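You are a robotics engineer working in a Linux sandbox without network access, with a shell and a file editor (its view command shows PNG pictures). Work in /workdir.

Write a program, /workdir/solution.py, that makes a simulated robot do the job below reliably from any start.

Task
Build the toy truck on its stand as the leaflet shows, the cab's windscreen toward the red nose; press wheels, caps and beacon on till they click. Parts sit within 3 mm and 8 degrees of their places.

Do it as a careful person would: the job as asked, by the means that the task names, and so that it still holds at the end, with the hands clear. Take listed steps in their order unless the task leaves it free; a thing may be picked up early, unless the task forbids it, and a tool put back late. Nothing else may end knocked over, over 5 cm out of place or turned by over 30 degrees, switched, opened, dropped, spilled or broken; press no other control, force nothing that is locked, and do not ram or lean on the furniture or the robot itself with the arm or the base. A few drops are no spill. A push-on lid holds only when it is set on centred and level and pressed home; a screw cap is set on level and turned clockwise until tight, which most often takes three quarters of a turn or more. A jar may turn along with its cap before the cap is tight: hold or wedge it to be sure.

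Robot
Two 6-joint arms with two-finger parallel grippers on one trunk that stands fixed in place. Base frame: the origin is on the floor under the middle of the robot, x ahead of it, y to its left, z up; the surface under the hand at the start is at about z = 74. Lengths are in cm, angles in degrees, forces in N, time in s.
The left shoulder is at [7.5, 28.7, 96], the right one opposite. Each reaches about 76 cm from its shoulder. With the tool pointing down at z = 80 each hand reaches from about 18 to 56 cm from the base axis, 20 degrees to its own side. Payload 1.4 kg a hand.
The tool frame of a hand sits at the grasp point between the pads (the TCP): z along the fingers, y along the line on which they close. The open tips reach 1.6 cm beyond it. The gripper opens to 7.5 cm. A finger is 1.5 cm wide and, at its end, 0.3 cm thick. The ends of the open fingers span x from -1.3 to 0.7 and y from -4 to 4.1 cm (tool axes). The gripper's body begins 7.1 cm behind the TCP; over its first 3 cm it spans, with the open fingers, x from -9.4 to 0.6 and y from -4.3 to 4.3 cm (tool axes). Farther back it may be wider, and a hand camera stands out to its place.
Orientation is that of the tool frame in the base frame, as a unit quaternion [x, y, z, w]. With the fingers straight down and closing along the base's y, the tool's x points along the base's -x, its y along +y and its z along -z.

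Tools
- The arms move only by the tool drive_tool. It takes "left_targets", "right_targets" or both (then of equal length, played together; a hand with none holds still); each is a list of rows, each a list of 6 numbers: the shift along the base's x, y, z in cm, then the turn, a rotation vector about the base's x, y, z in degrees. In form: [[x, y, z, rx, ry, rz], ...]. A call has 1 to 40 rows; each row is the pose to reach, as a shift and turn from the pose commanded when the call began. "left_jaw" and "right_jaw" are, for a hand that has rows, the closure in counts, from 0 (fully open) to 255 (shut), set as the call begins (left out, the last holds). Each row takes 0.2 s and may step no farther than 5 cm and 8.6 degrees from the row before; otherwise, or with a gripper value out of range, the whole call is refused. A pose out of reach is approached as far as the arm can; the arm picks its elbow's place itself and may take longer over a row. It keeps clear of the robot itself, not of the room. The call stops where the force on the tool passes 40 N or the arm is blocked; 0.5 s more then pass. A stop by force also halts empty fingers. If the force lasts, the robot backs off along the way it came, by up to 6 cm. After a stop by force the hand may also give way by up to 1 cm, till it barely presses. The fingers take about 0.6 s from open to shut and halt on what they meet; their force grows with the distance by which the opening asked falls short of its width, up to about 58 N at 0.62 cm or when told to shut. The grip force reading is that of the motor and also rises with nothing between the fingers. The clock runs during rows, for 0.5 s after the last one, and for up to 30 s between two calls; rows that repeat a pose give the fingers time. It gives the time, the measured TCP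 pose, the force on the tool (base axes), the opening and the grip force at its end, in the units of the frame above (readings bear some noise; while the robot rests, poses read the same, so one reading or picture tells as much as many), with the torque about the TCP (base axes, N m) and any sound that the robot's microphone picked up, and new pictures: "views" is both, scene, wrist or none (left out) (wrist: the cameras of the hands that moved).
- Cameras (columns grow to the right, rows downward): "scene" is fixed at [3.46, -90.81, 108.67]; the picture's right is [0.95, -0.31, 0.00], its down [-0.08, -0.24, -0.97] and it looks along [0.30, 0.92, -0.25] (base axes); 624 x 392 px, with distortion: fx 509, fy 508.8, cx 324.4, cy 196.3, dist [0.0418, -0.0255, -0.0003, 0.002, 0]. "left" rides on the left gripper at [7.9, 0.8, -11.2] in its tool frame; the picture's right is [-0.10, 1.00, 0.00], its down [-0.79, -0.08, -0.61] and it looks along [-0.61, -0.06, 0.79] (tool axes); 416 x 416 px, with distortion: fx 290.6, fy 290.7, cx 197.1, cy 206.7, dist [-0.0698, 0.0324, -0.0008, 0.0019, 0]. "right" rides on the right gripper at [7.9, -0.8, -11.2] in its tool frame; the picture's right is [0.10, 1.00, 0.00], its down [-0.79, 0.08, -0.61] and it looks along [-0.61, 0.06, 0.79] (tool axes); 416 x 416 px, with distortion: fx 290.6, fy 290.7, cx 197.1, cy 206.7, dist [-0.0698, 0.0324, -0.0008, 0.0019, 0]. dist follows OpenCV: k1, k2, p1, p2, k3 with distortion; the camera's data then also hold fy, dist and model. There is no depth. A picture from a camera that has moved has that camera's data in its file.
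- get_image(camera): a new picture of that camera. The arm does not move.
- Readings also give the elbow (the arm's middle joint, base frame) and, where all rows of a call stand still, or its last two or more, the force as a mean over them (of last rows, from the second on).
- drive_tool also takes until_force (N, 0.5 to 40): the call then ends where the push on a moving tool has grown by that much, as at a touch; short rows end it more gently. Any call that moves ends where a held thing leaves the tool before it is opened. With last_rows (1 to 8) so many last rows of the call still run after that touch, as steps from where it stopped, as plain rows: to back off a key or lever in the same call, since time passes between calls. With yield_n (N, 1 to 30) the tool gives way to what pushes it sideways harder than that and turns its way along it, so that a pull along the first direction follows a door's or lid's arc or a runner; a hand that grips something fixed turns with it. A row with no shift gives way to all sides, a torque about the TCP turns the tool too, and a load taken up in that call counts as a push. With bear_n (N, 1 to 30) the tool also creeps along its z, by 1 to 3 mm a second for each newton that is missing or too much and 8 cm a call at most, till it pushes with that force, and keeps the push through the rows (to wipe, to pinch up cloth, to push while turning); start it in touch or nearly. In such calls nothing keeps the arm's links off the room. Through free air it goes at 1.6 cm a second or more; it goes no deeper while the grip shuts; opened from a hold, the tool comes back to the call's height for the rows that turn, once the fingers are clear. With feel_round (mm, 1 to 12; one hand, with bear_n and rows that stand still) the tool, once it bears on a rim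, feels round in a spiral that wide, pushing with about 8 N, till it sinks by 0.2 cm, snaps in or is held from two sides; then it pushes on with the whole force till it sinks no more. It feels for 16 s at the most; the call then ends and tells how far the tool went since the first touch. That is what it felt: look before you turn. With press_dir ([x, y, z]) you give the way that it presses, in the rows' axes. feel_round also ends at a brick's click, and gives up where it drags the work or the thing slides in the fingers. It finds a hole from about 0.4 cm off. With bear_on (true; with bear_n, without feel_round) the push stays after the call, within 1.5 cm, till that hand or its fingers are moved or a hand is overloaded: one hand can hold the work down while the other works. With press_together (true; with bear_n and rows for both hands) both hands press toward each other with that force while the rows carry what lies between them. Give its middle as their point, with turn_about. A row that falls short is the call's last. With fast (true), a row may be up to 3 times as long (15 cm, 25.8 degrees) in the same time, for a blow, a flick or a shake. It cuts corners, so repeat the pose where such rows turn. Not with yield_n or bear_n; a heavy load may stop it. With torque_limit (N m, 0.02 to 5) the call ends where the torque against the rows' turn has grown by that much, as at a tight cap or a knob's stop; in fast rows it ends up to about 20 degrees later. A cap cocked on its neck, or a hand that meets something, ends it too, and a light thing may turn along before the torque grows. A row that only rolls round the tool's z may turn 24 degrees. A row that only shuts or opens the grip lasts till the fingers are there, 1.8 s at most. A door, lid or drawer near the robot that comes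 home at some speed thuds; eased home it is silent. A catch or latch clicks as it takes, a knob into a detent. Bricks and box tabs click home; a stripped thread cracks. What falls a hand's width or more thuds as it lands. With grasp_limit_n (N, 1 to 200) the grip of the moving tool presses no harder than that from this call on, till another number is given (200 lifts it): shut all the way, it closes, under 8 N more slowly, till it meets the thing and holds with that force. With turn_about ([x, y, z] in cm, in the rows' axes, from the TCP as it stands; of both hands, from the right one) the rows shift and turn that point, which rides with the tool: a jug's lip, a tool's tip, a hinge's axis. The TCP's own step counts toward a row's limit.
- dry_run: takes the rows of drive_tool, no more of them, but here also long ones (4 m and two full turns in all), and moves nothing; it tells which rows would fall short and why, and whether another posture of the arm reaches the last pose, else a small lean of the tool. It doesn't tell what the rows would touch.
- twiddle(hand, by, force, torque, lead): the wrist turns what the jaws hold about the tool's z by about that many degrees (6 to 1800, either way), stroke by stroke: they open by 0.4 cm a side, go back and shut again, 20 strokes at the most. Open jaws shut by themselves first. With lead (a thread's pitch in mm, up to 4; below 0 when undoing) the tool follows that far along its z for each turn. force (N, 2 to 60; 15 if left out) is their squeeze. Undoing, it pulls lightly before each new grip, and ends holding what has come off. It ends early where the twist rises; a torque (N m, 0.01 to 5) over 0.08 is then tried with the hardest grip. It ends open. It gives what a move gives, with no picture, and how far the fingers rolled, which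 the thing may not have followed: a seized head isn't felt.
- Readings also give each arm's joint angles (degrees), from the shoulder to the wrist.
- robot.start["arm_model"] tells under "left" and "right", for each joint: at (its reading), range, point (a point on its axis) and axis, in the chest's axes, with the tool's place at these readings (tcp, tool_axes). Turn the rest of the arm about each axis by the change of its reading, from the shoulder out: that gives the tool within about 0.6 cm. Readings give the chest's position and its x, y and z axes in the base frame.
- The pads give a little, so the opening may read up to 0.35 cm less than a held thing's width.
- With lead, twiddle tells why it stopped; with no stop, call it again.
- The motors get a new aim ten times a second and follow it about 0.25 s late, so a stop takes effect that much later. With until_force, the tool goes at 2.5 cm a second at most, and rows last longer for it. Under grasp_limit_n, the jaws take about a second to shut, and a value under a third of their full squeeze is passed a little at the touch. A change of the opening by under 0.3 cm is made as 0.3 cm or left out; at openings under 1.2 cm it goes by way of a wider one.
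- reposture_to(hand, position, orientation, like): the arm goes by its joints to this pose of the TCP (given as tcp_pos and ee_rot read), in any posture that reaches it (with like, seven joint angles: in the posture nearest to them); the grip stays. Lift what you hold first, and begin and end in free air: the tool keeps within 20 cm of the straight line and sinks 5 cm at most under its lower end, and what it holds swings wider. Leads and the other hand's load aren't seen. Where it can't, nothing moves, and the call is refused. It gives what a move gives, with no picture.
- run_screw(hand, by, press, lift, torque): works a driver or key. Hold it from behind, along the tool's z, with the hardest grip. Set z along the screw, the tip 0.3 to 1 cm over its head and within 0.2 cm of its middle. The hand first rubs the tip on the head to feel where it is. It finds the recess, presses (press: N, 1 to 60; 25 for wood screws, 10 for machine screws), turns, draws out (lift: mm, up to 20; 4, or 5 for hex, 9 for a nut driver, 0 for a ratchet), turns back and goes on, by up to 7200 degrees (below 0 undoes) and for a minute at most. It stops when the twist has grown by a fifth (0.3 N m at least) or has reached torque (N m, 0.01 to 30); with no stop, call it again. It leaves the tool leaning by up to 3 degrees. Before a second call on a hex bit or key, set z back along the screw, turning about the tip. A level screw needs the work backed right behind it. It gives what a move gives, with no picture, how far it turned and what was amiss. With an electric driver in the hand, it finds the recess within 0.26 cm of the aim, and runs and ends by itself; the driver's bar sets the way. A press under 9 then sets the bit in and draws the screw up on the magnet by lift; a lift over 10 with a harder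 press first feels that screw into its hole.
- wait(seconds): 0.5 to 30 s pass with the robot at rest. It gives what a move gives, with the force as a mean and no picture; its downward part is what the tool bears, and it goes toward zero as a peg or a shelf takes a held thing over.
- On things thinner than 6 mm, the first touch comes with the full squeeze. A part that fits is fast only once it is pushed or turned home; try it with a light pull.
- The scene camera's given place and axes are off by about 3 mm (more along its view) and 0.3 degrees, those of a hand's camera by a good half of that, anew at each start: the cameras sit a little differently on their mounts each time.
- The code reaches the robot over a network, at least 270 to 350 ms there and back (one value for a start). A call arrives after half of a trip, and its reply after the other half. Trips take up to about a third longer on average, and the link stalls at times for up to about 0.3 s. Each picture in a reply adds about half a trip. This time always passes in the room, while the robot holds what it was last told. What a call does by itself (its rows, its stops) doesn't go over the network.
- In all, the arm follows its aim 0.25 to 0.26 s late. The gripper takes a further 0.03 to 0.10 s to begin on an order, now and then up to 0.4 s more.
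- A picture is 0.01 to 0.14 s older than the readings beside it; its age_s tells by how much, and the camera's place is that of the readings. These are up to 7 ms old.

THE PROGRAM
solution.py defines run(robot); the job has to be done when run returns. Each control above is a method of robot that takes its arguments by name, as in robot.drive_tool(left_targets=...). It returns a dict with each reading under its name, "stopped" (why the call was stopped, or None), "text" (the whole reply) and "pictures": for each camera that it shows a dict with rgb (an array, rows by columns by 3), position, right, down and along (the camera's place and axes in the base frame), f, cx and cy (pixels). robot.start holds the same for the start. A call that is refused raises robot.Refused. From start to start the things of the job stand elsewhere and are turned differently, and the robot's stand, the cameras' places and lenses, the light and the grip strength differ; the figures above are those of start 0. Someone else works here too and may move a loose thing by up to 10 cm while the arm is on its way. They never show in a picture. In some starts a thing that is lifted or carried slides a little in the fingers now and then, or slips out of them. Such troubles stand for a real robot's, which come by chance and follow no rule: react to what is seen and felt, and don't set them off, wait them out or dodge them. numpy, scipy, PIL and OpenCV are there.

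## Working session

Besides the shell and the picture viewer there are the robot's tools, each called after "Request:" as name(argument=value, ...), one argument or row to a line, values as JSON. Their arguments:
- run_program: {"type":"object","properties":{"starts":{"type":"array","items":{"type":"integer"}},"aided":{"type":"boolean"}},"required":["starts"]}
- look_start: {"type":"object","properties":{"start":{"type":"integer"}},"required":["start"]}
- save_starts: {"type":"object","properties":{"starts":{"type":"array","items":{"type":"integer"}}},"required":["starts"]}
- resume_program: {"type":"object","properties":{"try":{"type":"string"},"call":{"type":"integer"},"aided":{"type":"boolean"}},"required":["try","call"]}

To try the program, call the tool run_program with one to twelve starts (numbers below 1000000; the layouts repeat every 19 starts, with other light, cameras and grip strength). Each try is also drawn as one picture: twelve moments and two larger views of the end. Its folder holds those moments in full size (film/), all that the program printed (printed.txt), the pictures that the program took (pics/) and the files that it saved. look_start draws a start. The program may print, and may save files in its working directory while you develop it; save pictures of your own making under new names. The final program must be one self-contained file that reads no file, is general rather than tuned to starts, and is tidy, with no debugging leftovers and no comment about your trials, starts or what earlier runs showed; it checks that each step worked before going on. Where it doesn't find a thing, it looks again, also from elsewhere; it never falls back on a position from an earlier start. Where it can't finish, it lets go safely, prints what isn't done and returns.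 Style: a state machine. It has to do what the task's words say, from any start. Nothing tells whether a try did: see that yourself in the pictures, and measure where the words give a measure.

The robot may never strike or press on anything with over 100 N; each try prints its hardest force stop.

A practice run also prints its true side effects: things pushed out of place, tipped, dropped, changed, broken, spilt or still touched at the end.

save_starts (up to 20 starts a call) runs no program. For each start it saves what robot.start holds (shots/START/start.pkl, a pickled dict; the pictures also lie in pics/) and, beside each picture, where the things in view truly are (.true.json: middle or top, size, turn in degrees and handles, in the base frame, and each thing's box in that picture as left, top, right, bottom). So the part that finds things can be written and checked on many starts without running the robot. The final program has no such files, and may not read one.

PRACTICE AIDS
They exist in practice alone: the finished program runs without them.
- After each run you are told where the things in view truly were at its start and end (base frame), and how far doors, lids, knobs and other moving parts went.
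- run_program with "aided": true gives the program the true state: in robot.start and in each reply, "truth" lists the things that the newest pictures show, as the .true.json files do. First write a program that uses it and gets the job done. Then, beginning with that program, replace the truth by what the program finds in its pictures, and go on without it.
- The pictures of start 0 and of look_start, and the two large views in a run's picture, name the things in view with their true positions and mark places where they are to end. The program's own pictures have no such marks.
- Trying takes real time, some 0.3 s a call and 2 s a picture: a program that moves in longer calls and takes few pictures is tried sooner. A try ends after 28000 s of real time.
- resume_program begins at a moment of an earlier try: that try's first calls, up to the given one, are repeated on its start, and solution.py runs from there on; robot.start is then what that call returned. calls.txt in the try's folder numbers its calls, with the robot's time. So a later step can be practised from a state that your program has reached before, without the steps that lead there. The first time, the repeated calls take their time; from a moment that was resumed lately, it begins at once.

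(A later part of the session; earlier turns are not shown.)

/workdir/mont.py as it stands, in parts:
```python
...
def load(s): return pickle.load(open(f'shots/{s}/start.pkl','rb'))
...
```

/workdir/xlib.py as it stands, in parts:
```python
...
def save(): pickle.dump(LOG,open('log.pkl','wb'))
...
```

View /workdir/v/a.png

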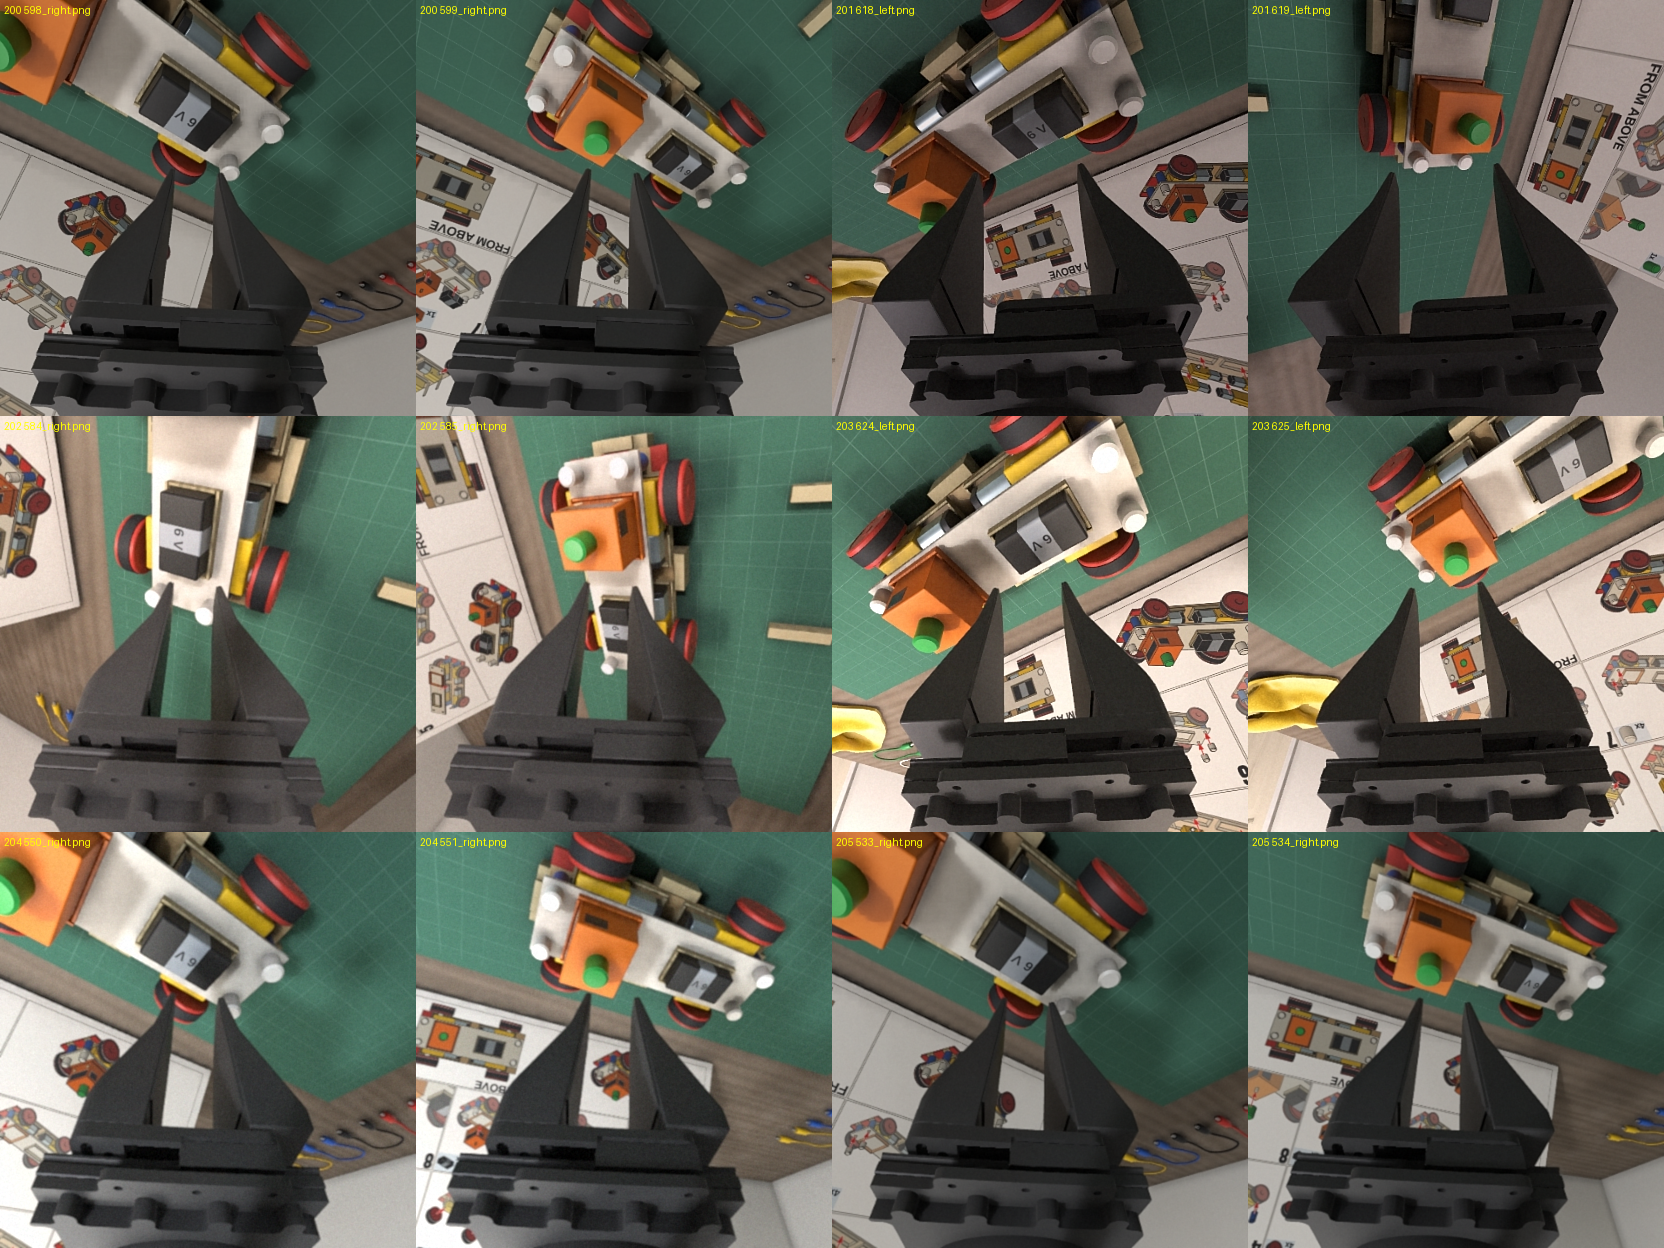

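View /workdir/v/b.png

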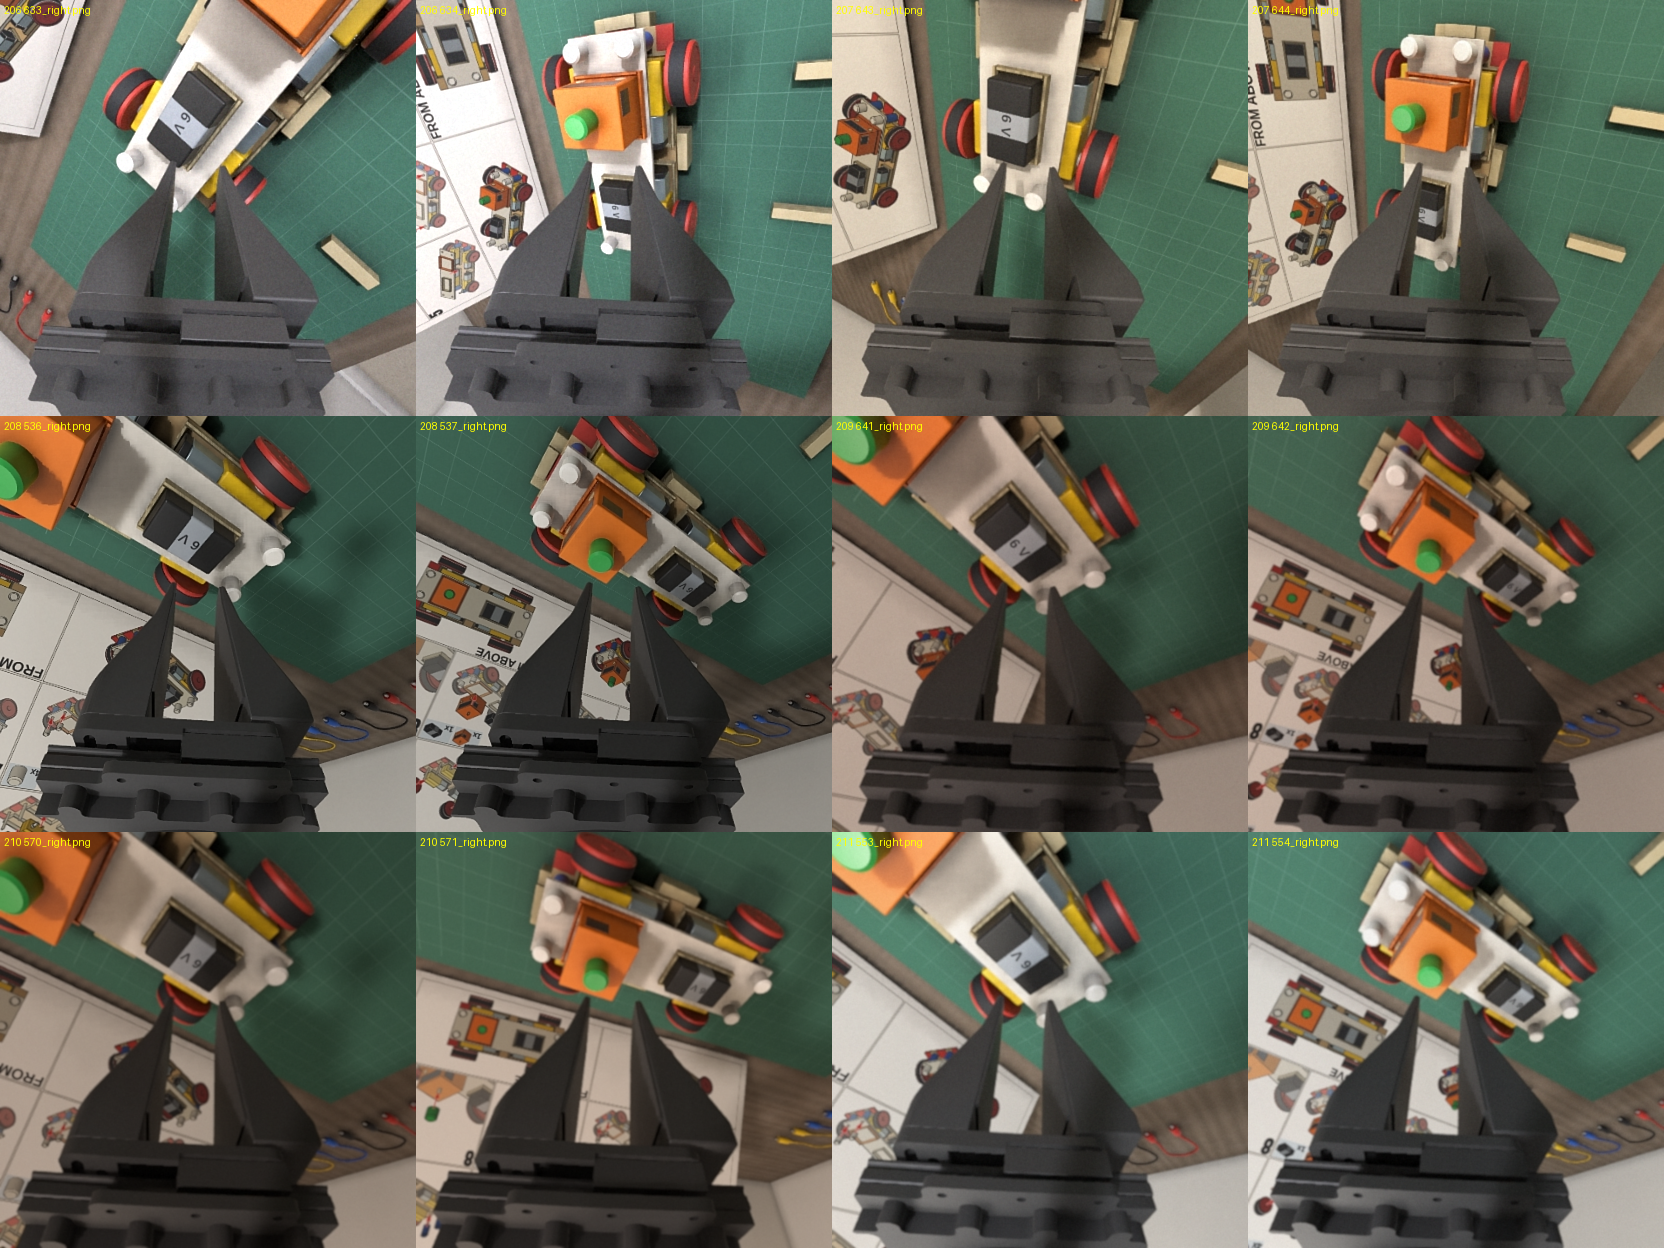

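```bash
cd /workdir; python3 - <<'E'
from PIL import Image, ImageDraw
import glob, json, numpy as np, cv2
tiles=[]
for s in range(200,212):
    fs=sorted(glob.glob(f'runs/029_start{s}/pics/*.png'))[-40:]
    best=[]
    for f in fs:
        im=np.array(Image.open(f).convert('RGB'))
        hsv=cv2.cvtColor(im,cv2.COLOR_RGB2HSV)
        m=(hsv[...,0]>6)&(hsv[...,0]<17)&(hsv[...,1]>150)&(hsv[...,2]>70)
        j=json.load(open(f[:-4]+'.json'))
        pos=j.get('position') or j.get('camera',{}).get('position')
        best.append((f,int(m.sum()),pos))
    # last 14 pictures, the one with the camera farthest toward -y or +y is reported
    print(s,[(b[0].split('/')[-1][:5],b[1],np.round(b[2]).astype(int).tolist()) for b in best[-14:]])
E
grep -n -i "stop\|held" runs/029_start200/calls.txt | head
```

```text
200 [('579_r', 0, [20, -31, 92]), ('580_r', 0, [20, -31, 90]), ('583_r', 0, [20, -31, 89]), ('584_r', 0, [20, -31, 92]), ('586_r', 5589, [42, -21, 100]), ('587_r', 6015, [42, -21, 97]), ('588_r', 5845, [42, -21, 97]), ('589_r', 5729, [42, -21, 97]), ('590_r', 5717, [42, -21, 97]), ('591_r', 5525, [42, -21, 97]), ('592_r', 5554, [42, -21, 97]), ('596_r', 5322, [42, -21, 100]), ('598_r', 6336, [35, -9, 95]), ('599_r', 5710, [33, -18, 99])]
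201 [('601_r', 3396, [55, 2, 101]), ('602_r', 3495, [55, 2, 101]), ('603_r', 3397, [55, 2, 101]), ('604_r', 3463, [55, 2, 101]), ('605_r', 3271, [55, 2, 101]), ('606_r', 3523, [54, 2, 100]), ('608_r', 3229, [54, 2, 101]), ('609_r', 3322, [55, 2, 101]), ('610_r', 3390, [55, 2, 101]), ('611_r', 3584, [54, 2, 100]), ('612_r', 3489, [54, 2, 100]), ('615_r', 3277, [54, 2, 103]), ('618_l', 5212, [44, 16, 93]), ('619_l', 4611, [44, 8, 99])]
202 [('566_r', 0, [40, -33, 92]), ('567_r', 0, [39, -34, 91]), ('568_r', 0, [39, -34, 89]), ('571_r', 0, [39, -35, 88]), ('572_r', 0, [39, -35, 90]), ('574_r', 5098, [53, -15, 100]), ('575_r', 5477, [53, -14, 98]), ('576_r', 5541, [53, -14, 98]), ('578_r', 5603, [53, -14, 98]), ('579_r', 5751, [53, -14, 97]), ('580_r', 5781, [53, -14, 97]), ('583_r', 5076, [53, -15, 100]), ('584_r', 605, [42, -6, 96]), ('585_r', 4836, [39, -13, 100])]
203 [('605_r', 4547, [53, -1, 99]), ('606_r', 4504, [53, -1, 99]), ('607_r', 4710, [53, -1, 99]), ('608_r', 4710, [53, -1, 99]), ('610_r', 4620, [53, -1, 99]), ('611_r', 4598, [53, -1, 99]), ('612_r', 4290, [53, -1, 99]), ('613_r', 4460, [53, -1, 99]), ('615_r', 4748, [53, -1, 99]), ('616_r', 5138, [53, 0, 98]), ('617_r', 5010, [53, -1, 98]), ('621_r', 4228, [53, -1, 101]), ('624_l', 6720, [40, 14, 95]), ('625_l', 6171, [38, 7, 100])]
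204 [('532_r', 0, [23, -38, 92]), ('533_r', 0, [23, -38, 89]), ('537_r', 0, [23, -38, 88]), ('538_r', 0, [23, -38, 91]), ('539_r', 5175, [43, -20, 100]), ('540_r', 5417, [44, -20, 98]), ('541_r', 5320, [44, -20, 98]), ('542_r', 5458, [44, -20, 98]), ('543_r', 5520, [44, -20, 98]), ('544_r', 5537, [44, -20, 97]), ('545_r', 5504, [44, -20, 97]), ('549_r', 4635, [44, -20, 100]), ('550_r', 6884, [40, -9, 95]), ('551_r', 5763, [37, -16, 99])]
205 [('516_r', 0, [30, -33, 93]), ('517_r', 589, [25, -39, 92]), ('518_r', 323, [25, -39, 90]), ('521_r', 74, [25, -39, 89]), ('522_r', 438, [25, -39, 92]), ('523_r', 5085, [47, -21, 100]), ('524_r', 5165, [47, -21, 98]), ('525_r', 5401, [47, -21, 98]), ('526_r', 5313, [47, -21, 98]), ('527_r', 5486, [47, -21, 97]), ('528_r', 5454, [47, -21, 97]), ('532_r', 4682, [47, -21, 100]), ('533_r', 7126, [41, -10, 95]), ('534_r', 5297, [38, -16, 100])]
206 [('615_r', 0, [35, -29, 92]), ('616_r', 0, [35, -29, 89]), ('619_r', 0, [35, -29, 88]), ('620_r', 0, [35, -29, 91]), ('622_r', 3914, [57, -4, 103]), ('623_r', 4647, [58, -4, 100]), ('624_r', 4855, [58, -4, 100]), ('625_r', 4606, [58, -4, 100]), ('626_r', 4778, [58, -4, 100]), ('627_r', 5120, [58, -4, 99]), ('628_r', 5137, [58, -4, 99]), ('632_r', 4274, [57, -5, 102]), ('633_r', 3043, [48, 0, 97]), ('634_r', 5006, [43, -7, 100])]
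207 [('626_r', 7752, [42, -9, 96]), ('627_r', 1, [39, -35, 91]), ('628_r', 0, [39, -40, 92]), ('629_r', 0, [39, -40, 90]), ('632_r', 0, [39, -40, 89]), ('633_r', 1, [39, -40, 92]), ('634_r', 5575, [51, -2, 101]), ('635_r', 5925, [51, -2, 99]), ('636_r', 5589, [51, -2, 99]), ('637_r', 5960, [52, -1, 98]), ('638_r', 6004, [52, -1, 98]), ('641_r', 5050, [52, -2, 101]), ('643_r', 1140, [46, -5, 96]), ('644_r', 6196, [44, -11, 101])]
208 [('519_r', 0, [28, -45, 89]), ('522_r', 0, [28, -45, 88]), ('523_r', 0, [28, -45, 91]), ('524_r', 5541, [41, -6, 100]), ('525_r', 6380, [41, -6, 98]), ('526_r', 5797, [41, -6, 98]), ('527_r', 5486, [41, -6, 98]), ('528_r', 5508, [41, -6, 98]), ('529_r', 5629, [41, -6, 98]), ('530_r', 5600, [41, -6, 97]), ('532_r', 5187, [41, -6, 97]), ('535_r', 5350, [41, -6, 100]), ('536_r', 6700, [36, -10, 96]), ('537_r', 6513, [34, -19, 100])]
209 [('623_r', 0, [25, -24, 90]), ('626_r', 0, [25, -24, 91]), ('627_r', 0, [21, -25, 93]), ('628_r', 320, [22, -19, 82]), ('629_r', 316, [22, -19, 79]), ('632_r', 307, [22, -19, 78]), ('633_r', 378, [22, -19, 81]), ('634_r', 3743, [44, -9, 102]), ('635_r', 4378, [44, -9, 100]), ('636_r', 4275, [44, -8, 99]), ('637_r', 4137, [44, -8, 99]), ('640_r', 4008, [44, -8, 102]), ('641_r', 5500, [38, -6, 96]), ('642_r', 6890, [34, -13, 100])]
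210 [('554_r', 0, [40, -48, 91]), ('555_r', 0, [39, -48, 89]), ('558_r', 0, [40, -48, 87]), ('559_r', 0, [39, -48, 90]), ('560_r', 7298, [40, -23, 99]), ('561_r', 7413, [40, -23, 97]), ('562_r', 7504, [40, -23, 97]), ('563_r', 7566, [40, -23, 97]), ('564_r', 7431, [40, -23, 97]), ('565_r', 7672, [40, -23, 96]), ('566_r', 7796, [40, -23, 96]), ('569_r', 6636, [40, -23, 99]), ('570_r', 7642, [40, -16, 96]), ('571_r', 5719, [37, -22, 100])]
211 [('538_r', 0, [26, -36, 91]), ('539_r', 5432, [35, -20, 100]), ('540_r', 5113, [35, -21, 97]), ('541_r', 5281, [35, -21, 98]), ('542_r', 5111, [35, -21, 97]), ('543_r', 5246, [35, -21, 97]), ('544_r', 5233, [35, -21, 98]), ('545_r', 5187, [35, -21, 97]), ('546_r', 5294, [35, -21, 97]), ('547_r', 5328, [34, -21, 97]), ('548_r', 5382, [34, -21, 96]), ('552_r', 5038, [35, -21, 99]), ('553_r', 3457, [31, -11, 95]), ('554_r', 5511, [28, -18, 99])]
```

```bash
cd /workdir; python3 - <<'E'
from PIL import Image, ImageDraw
import glob
im=Image.new('RGB',(640*3,400*4))
for i,s in enumerate(range(200,212)):
    f=sorted(glob.glob(f'runs/029_start{s}/film/11_*.png'))[0]
    p=Image.open(f).convert('RGB'); ImageDraw.Draw(p).text((4,4),str(s),fill=(255,255,0))
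    im.paste(p,(i%3*640,i//3*400))
im.save('v/c.png')
E
```

```text
(no output)
```

View /workdir/v/c.png

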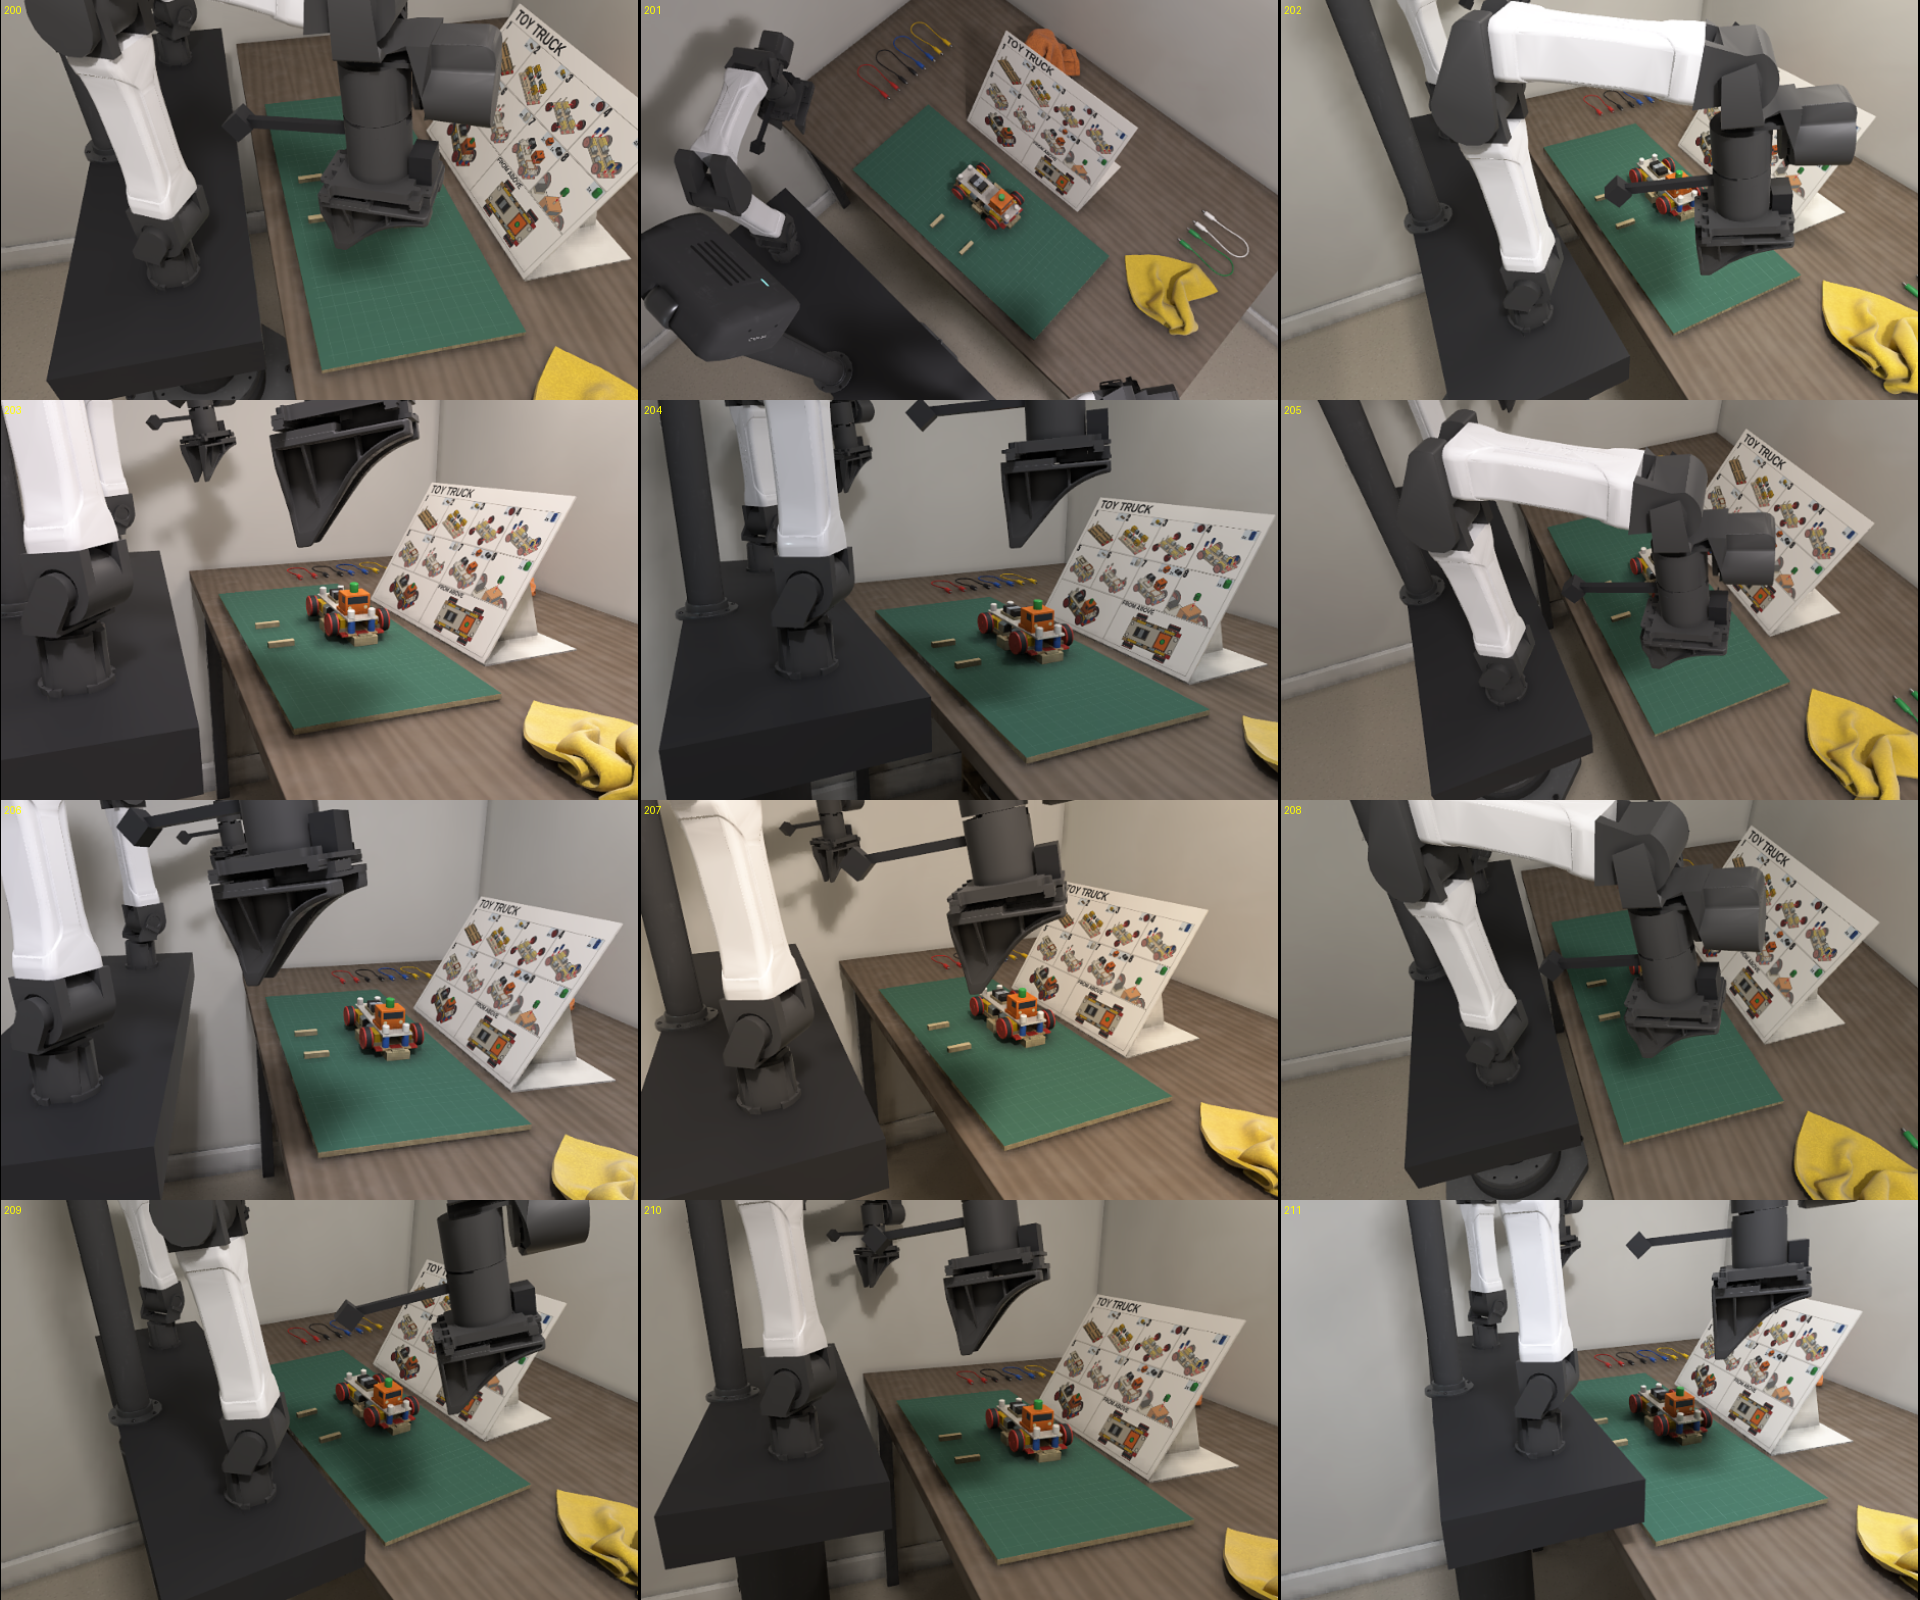

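```bash
cd /workdir; python3 - <<'E'
from PIL import Image, ImageDraw
import glob
L=[(200,'596_right'),(200,'599_right'),(201,'615_right'),(201,'619_left'),(202,'583_right'),(202,'585_right'),(205,'532_right'),(205,'534_right'),(208,'535_right'),(208,'537_right'),(204,'549_right'),(204,'551_right')]
im=Image.new('RGB',(416*4,416*3))
for i,(s,n) in enumerate(L):
    p=Image.open(f'runs/029_start{s}/pics/{n}.png').convert('RGB').crop((70,0,330,260)).resize((416,416),Image.LANCZOS)
    p=p.point(lambda v:int(255*(v/255)**0.75))
    ImageDraw.Draw(p).text((4,4),f'{s} {n}',fill=(255,255,0))
    im.paste(p,(i%4*416,i//4*416))
im.save('v/a.png')
E
grep -n -v "drive_tool$\|get_image$" runs/029_start200/calls.txt | head; grep -n "held up" -B12 -A6 solution.py | head -120
```

```text
2068-        """Comes to a pose with a run-up, so that friction holds each joint back as it did the last time.
2069-
2070-        Of what the tool then misses, the share learn is added to the lead.
2071-        """
2072-        run_up = sway * unit(np.cross(tool[:3, 3] - SHOULDER * [1, self.side, 1], EZ)) - run * direction
2073-        while run > 0.1 and joint_room(self.joints_for(shifted(tool, run_up))) < 0:
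2074-            run, run_up = 0.7 * run, 0.7 * run_up
2075-        path = self.reachable([shifted(tool, share * run_up) for share in (0.6, 0.3, 0)])
2076-        path = np.concatenate([self.line(shifted(tool, run_up)), path])
2077-        reached = self.creep(path, **options)
2078-        miss = twist_between(*arm_chain(self.side, np.array([self.joints, path[-1]]))[2])
2079-        if not reached or np.linalg.norm(miss[:3]) > 1.4:
2080:            raise Setback('the %s hand was held up' % self.name)
2081-        self.lead = np.clip(self.lead + learn * miss, -2 * self.LAG, 2 * self.LAG)
2082-        self.lead[:3] -= max(self.lead[:3] @ direction - 0.4, 0) * direction
2083-
2084-    def advance(self, tool, step=0.3, **options):
2085-        """Goes on in the way of the last approach; what it meets is pushed only by the give of the joints."""
2086-        return self.creep(self.line(tool, step), **options)
--
2148-    def travel(self, joints, look=False, opening=None, path=None):
2149-        """Goes to these joint readings by a clear way."""
2150-        path = self.route(joints, opening) if path is None else path
2151-        if path is None:
2152-            raise Setback('no clear way for the %s hand' % self.name)
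2153-        path = np.r_[[self.joints], path]
2154-        if not self.drive(path[1:], look, opening, rest=2 if look else 0):
2155-            if 'left the tool' in str(self.reading['stopped']):
2156-                self.jaws(0)
2157-                raise Setback('the %s slipped out of the fingers' % self.load)
2158-            passed = np.linalg.norm(path - self.joints, axis=1).argmin()
2159-            self.drive(path[max(passed - 1, 0)::-1][:4])
2160:            raise Setback('the %s hand was held up on its way' % self.name)
2161-
2162-    def reachable(self, tools):
2163-        path = self.joints_for(np.array(tools))
2164-        if joint_room(path).min() < -2 * DEG:
2165-            raise Setback('the %s hand cannot reach that far' % self.name)
2166-        return path
--
3066-            aside = np.linalg.norm(np.cross(place - home, seat.inward))
3067-            if left > limit or aside > 0.4 or self.slipped_out():
3068-                return False
3069-        return True
3070-
3071-    def allow_touch(self):
3072-        """Allows for the light things of the truck to give way to a touch."""
3073-        self.scene.jostle(0.5)
3074-        if self.seat.kind is WHEEL:
3075-            self.scene.belief.loosen(self.seat.base.thing, spread([0.03, 0.07, 0.02], [2.5, 0.2, 0.7]))
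3076-
3077-    def insert(self):
3078:        """Lines the part up and slides it in; where it is held up, it backs off and tries a little aside."""
3079-        hand, seat = self.hand, self.seat
3080-        self.clicks = hand.clicks
3081-        for peck in self.PECKS:
3082-            offset = self.scene.frame(seat.base.thing)[:3, :2] @ peck * 0.08
3083-            self.line_up(offset)
3084-            if self.slides_in(offset):
```

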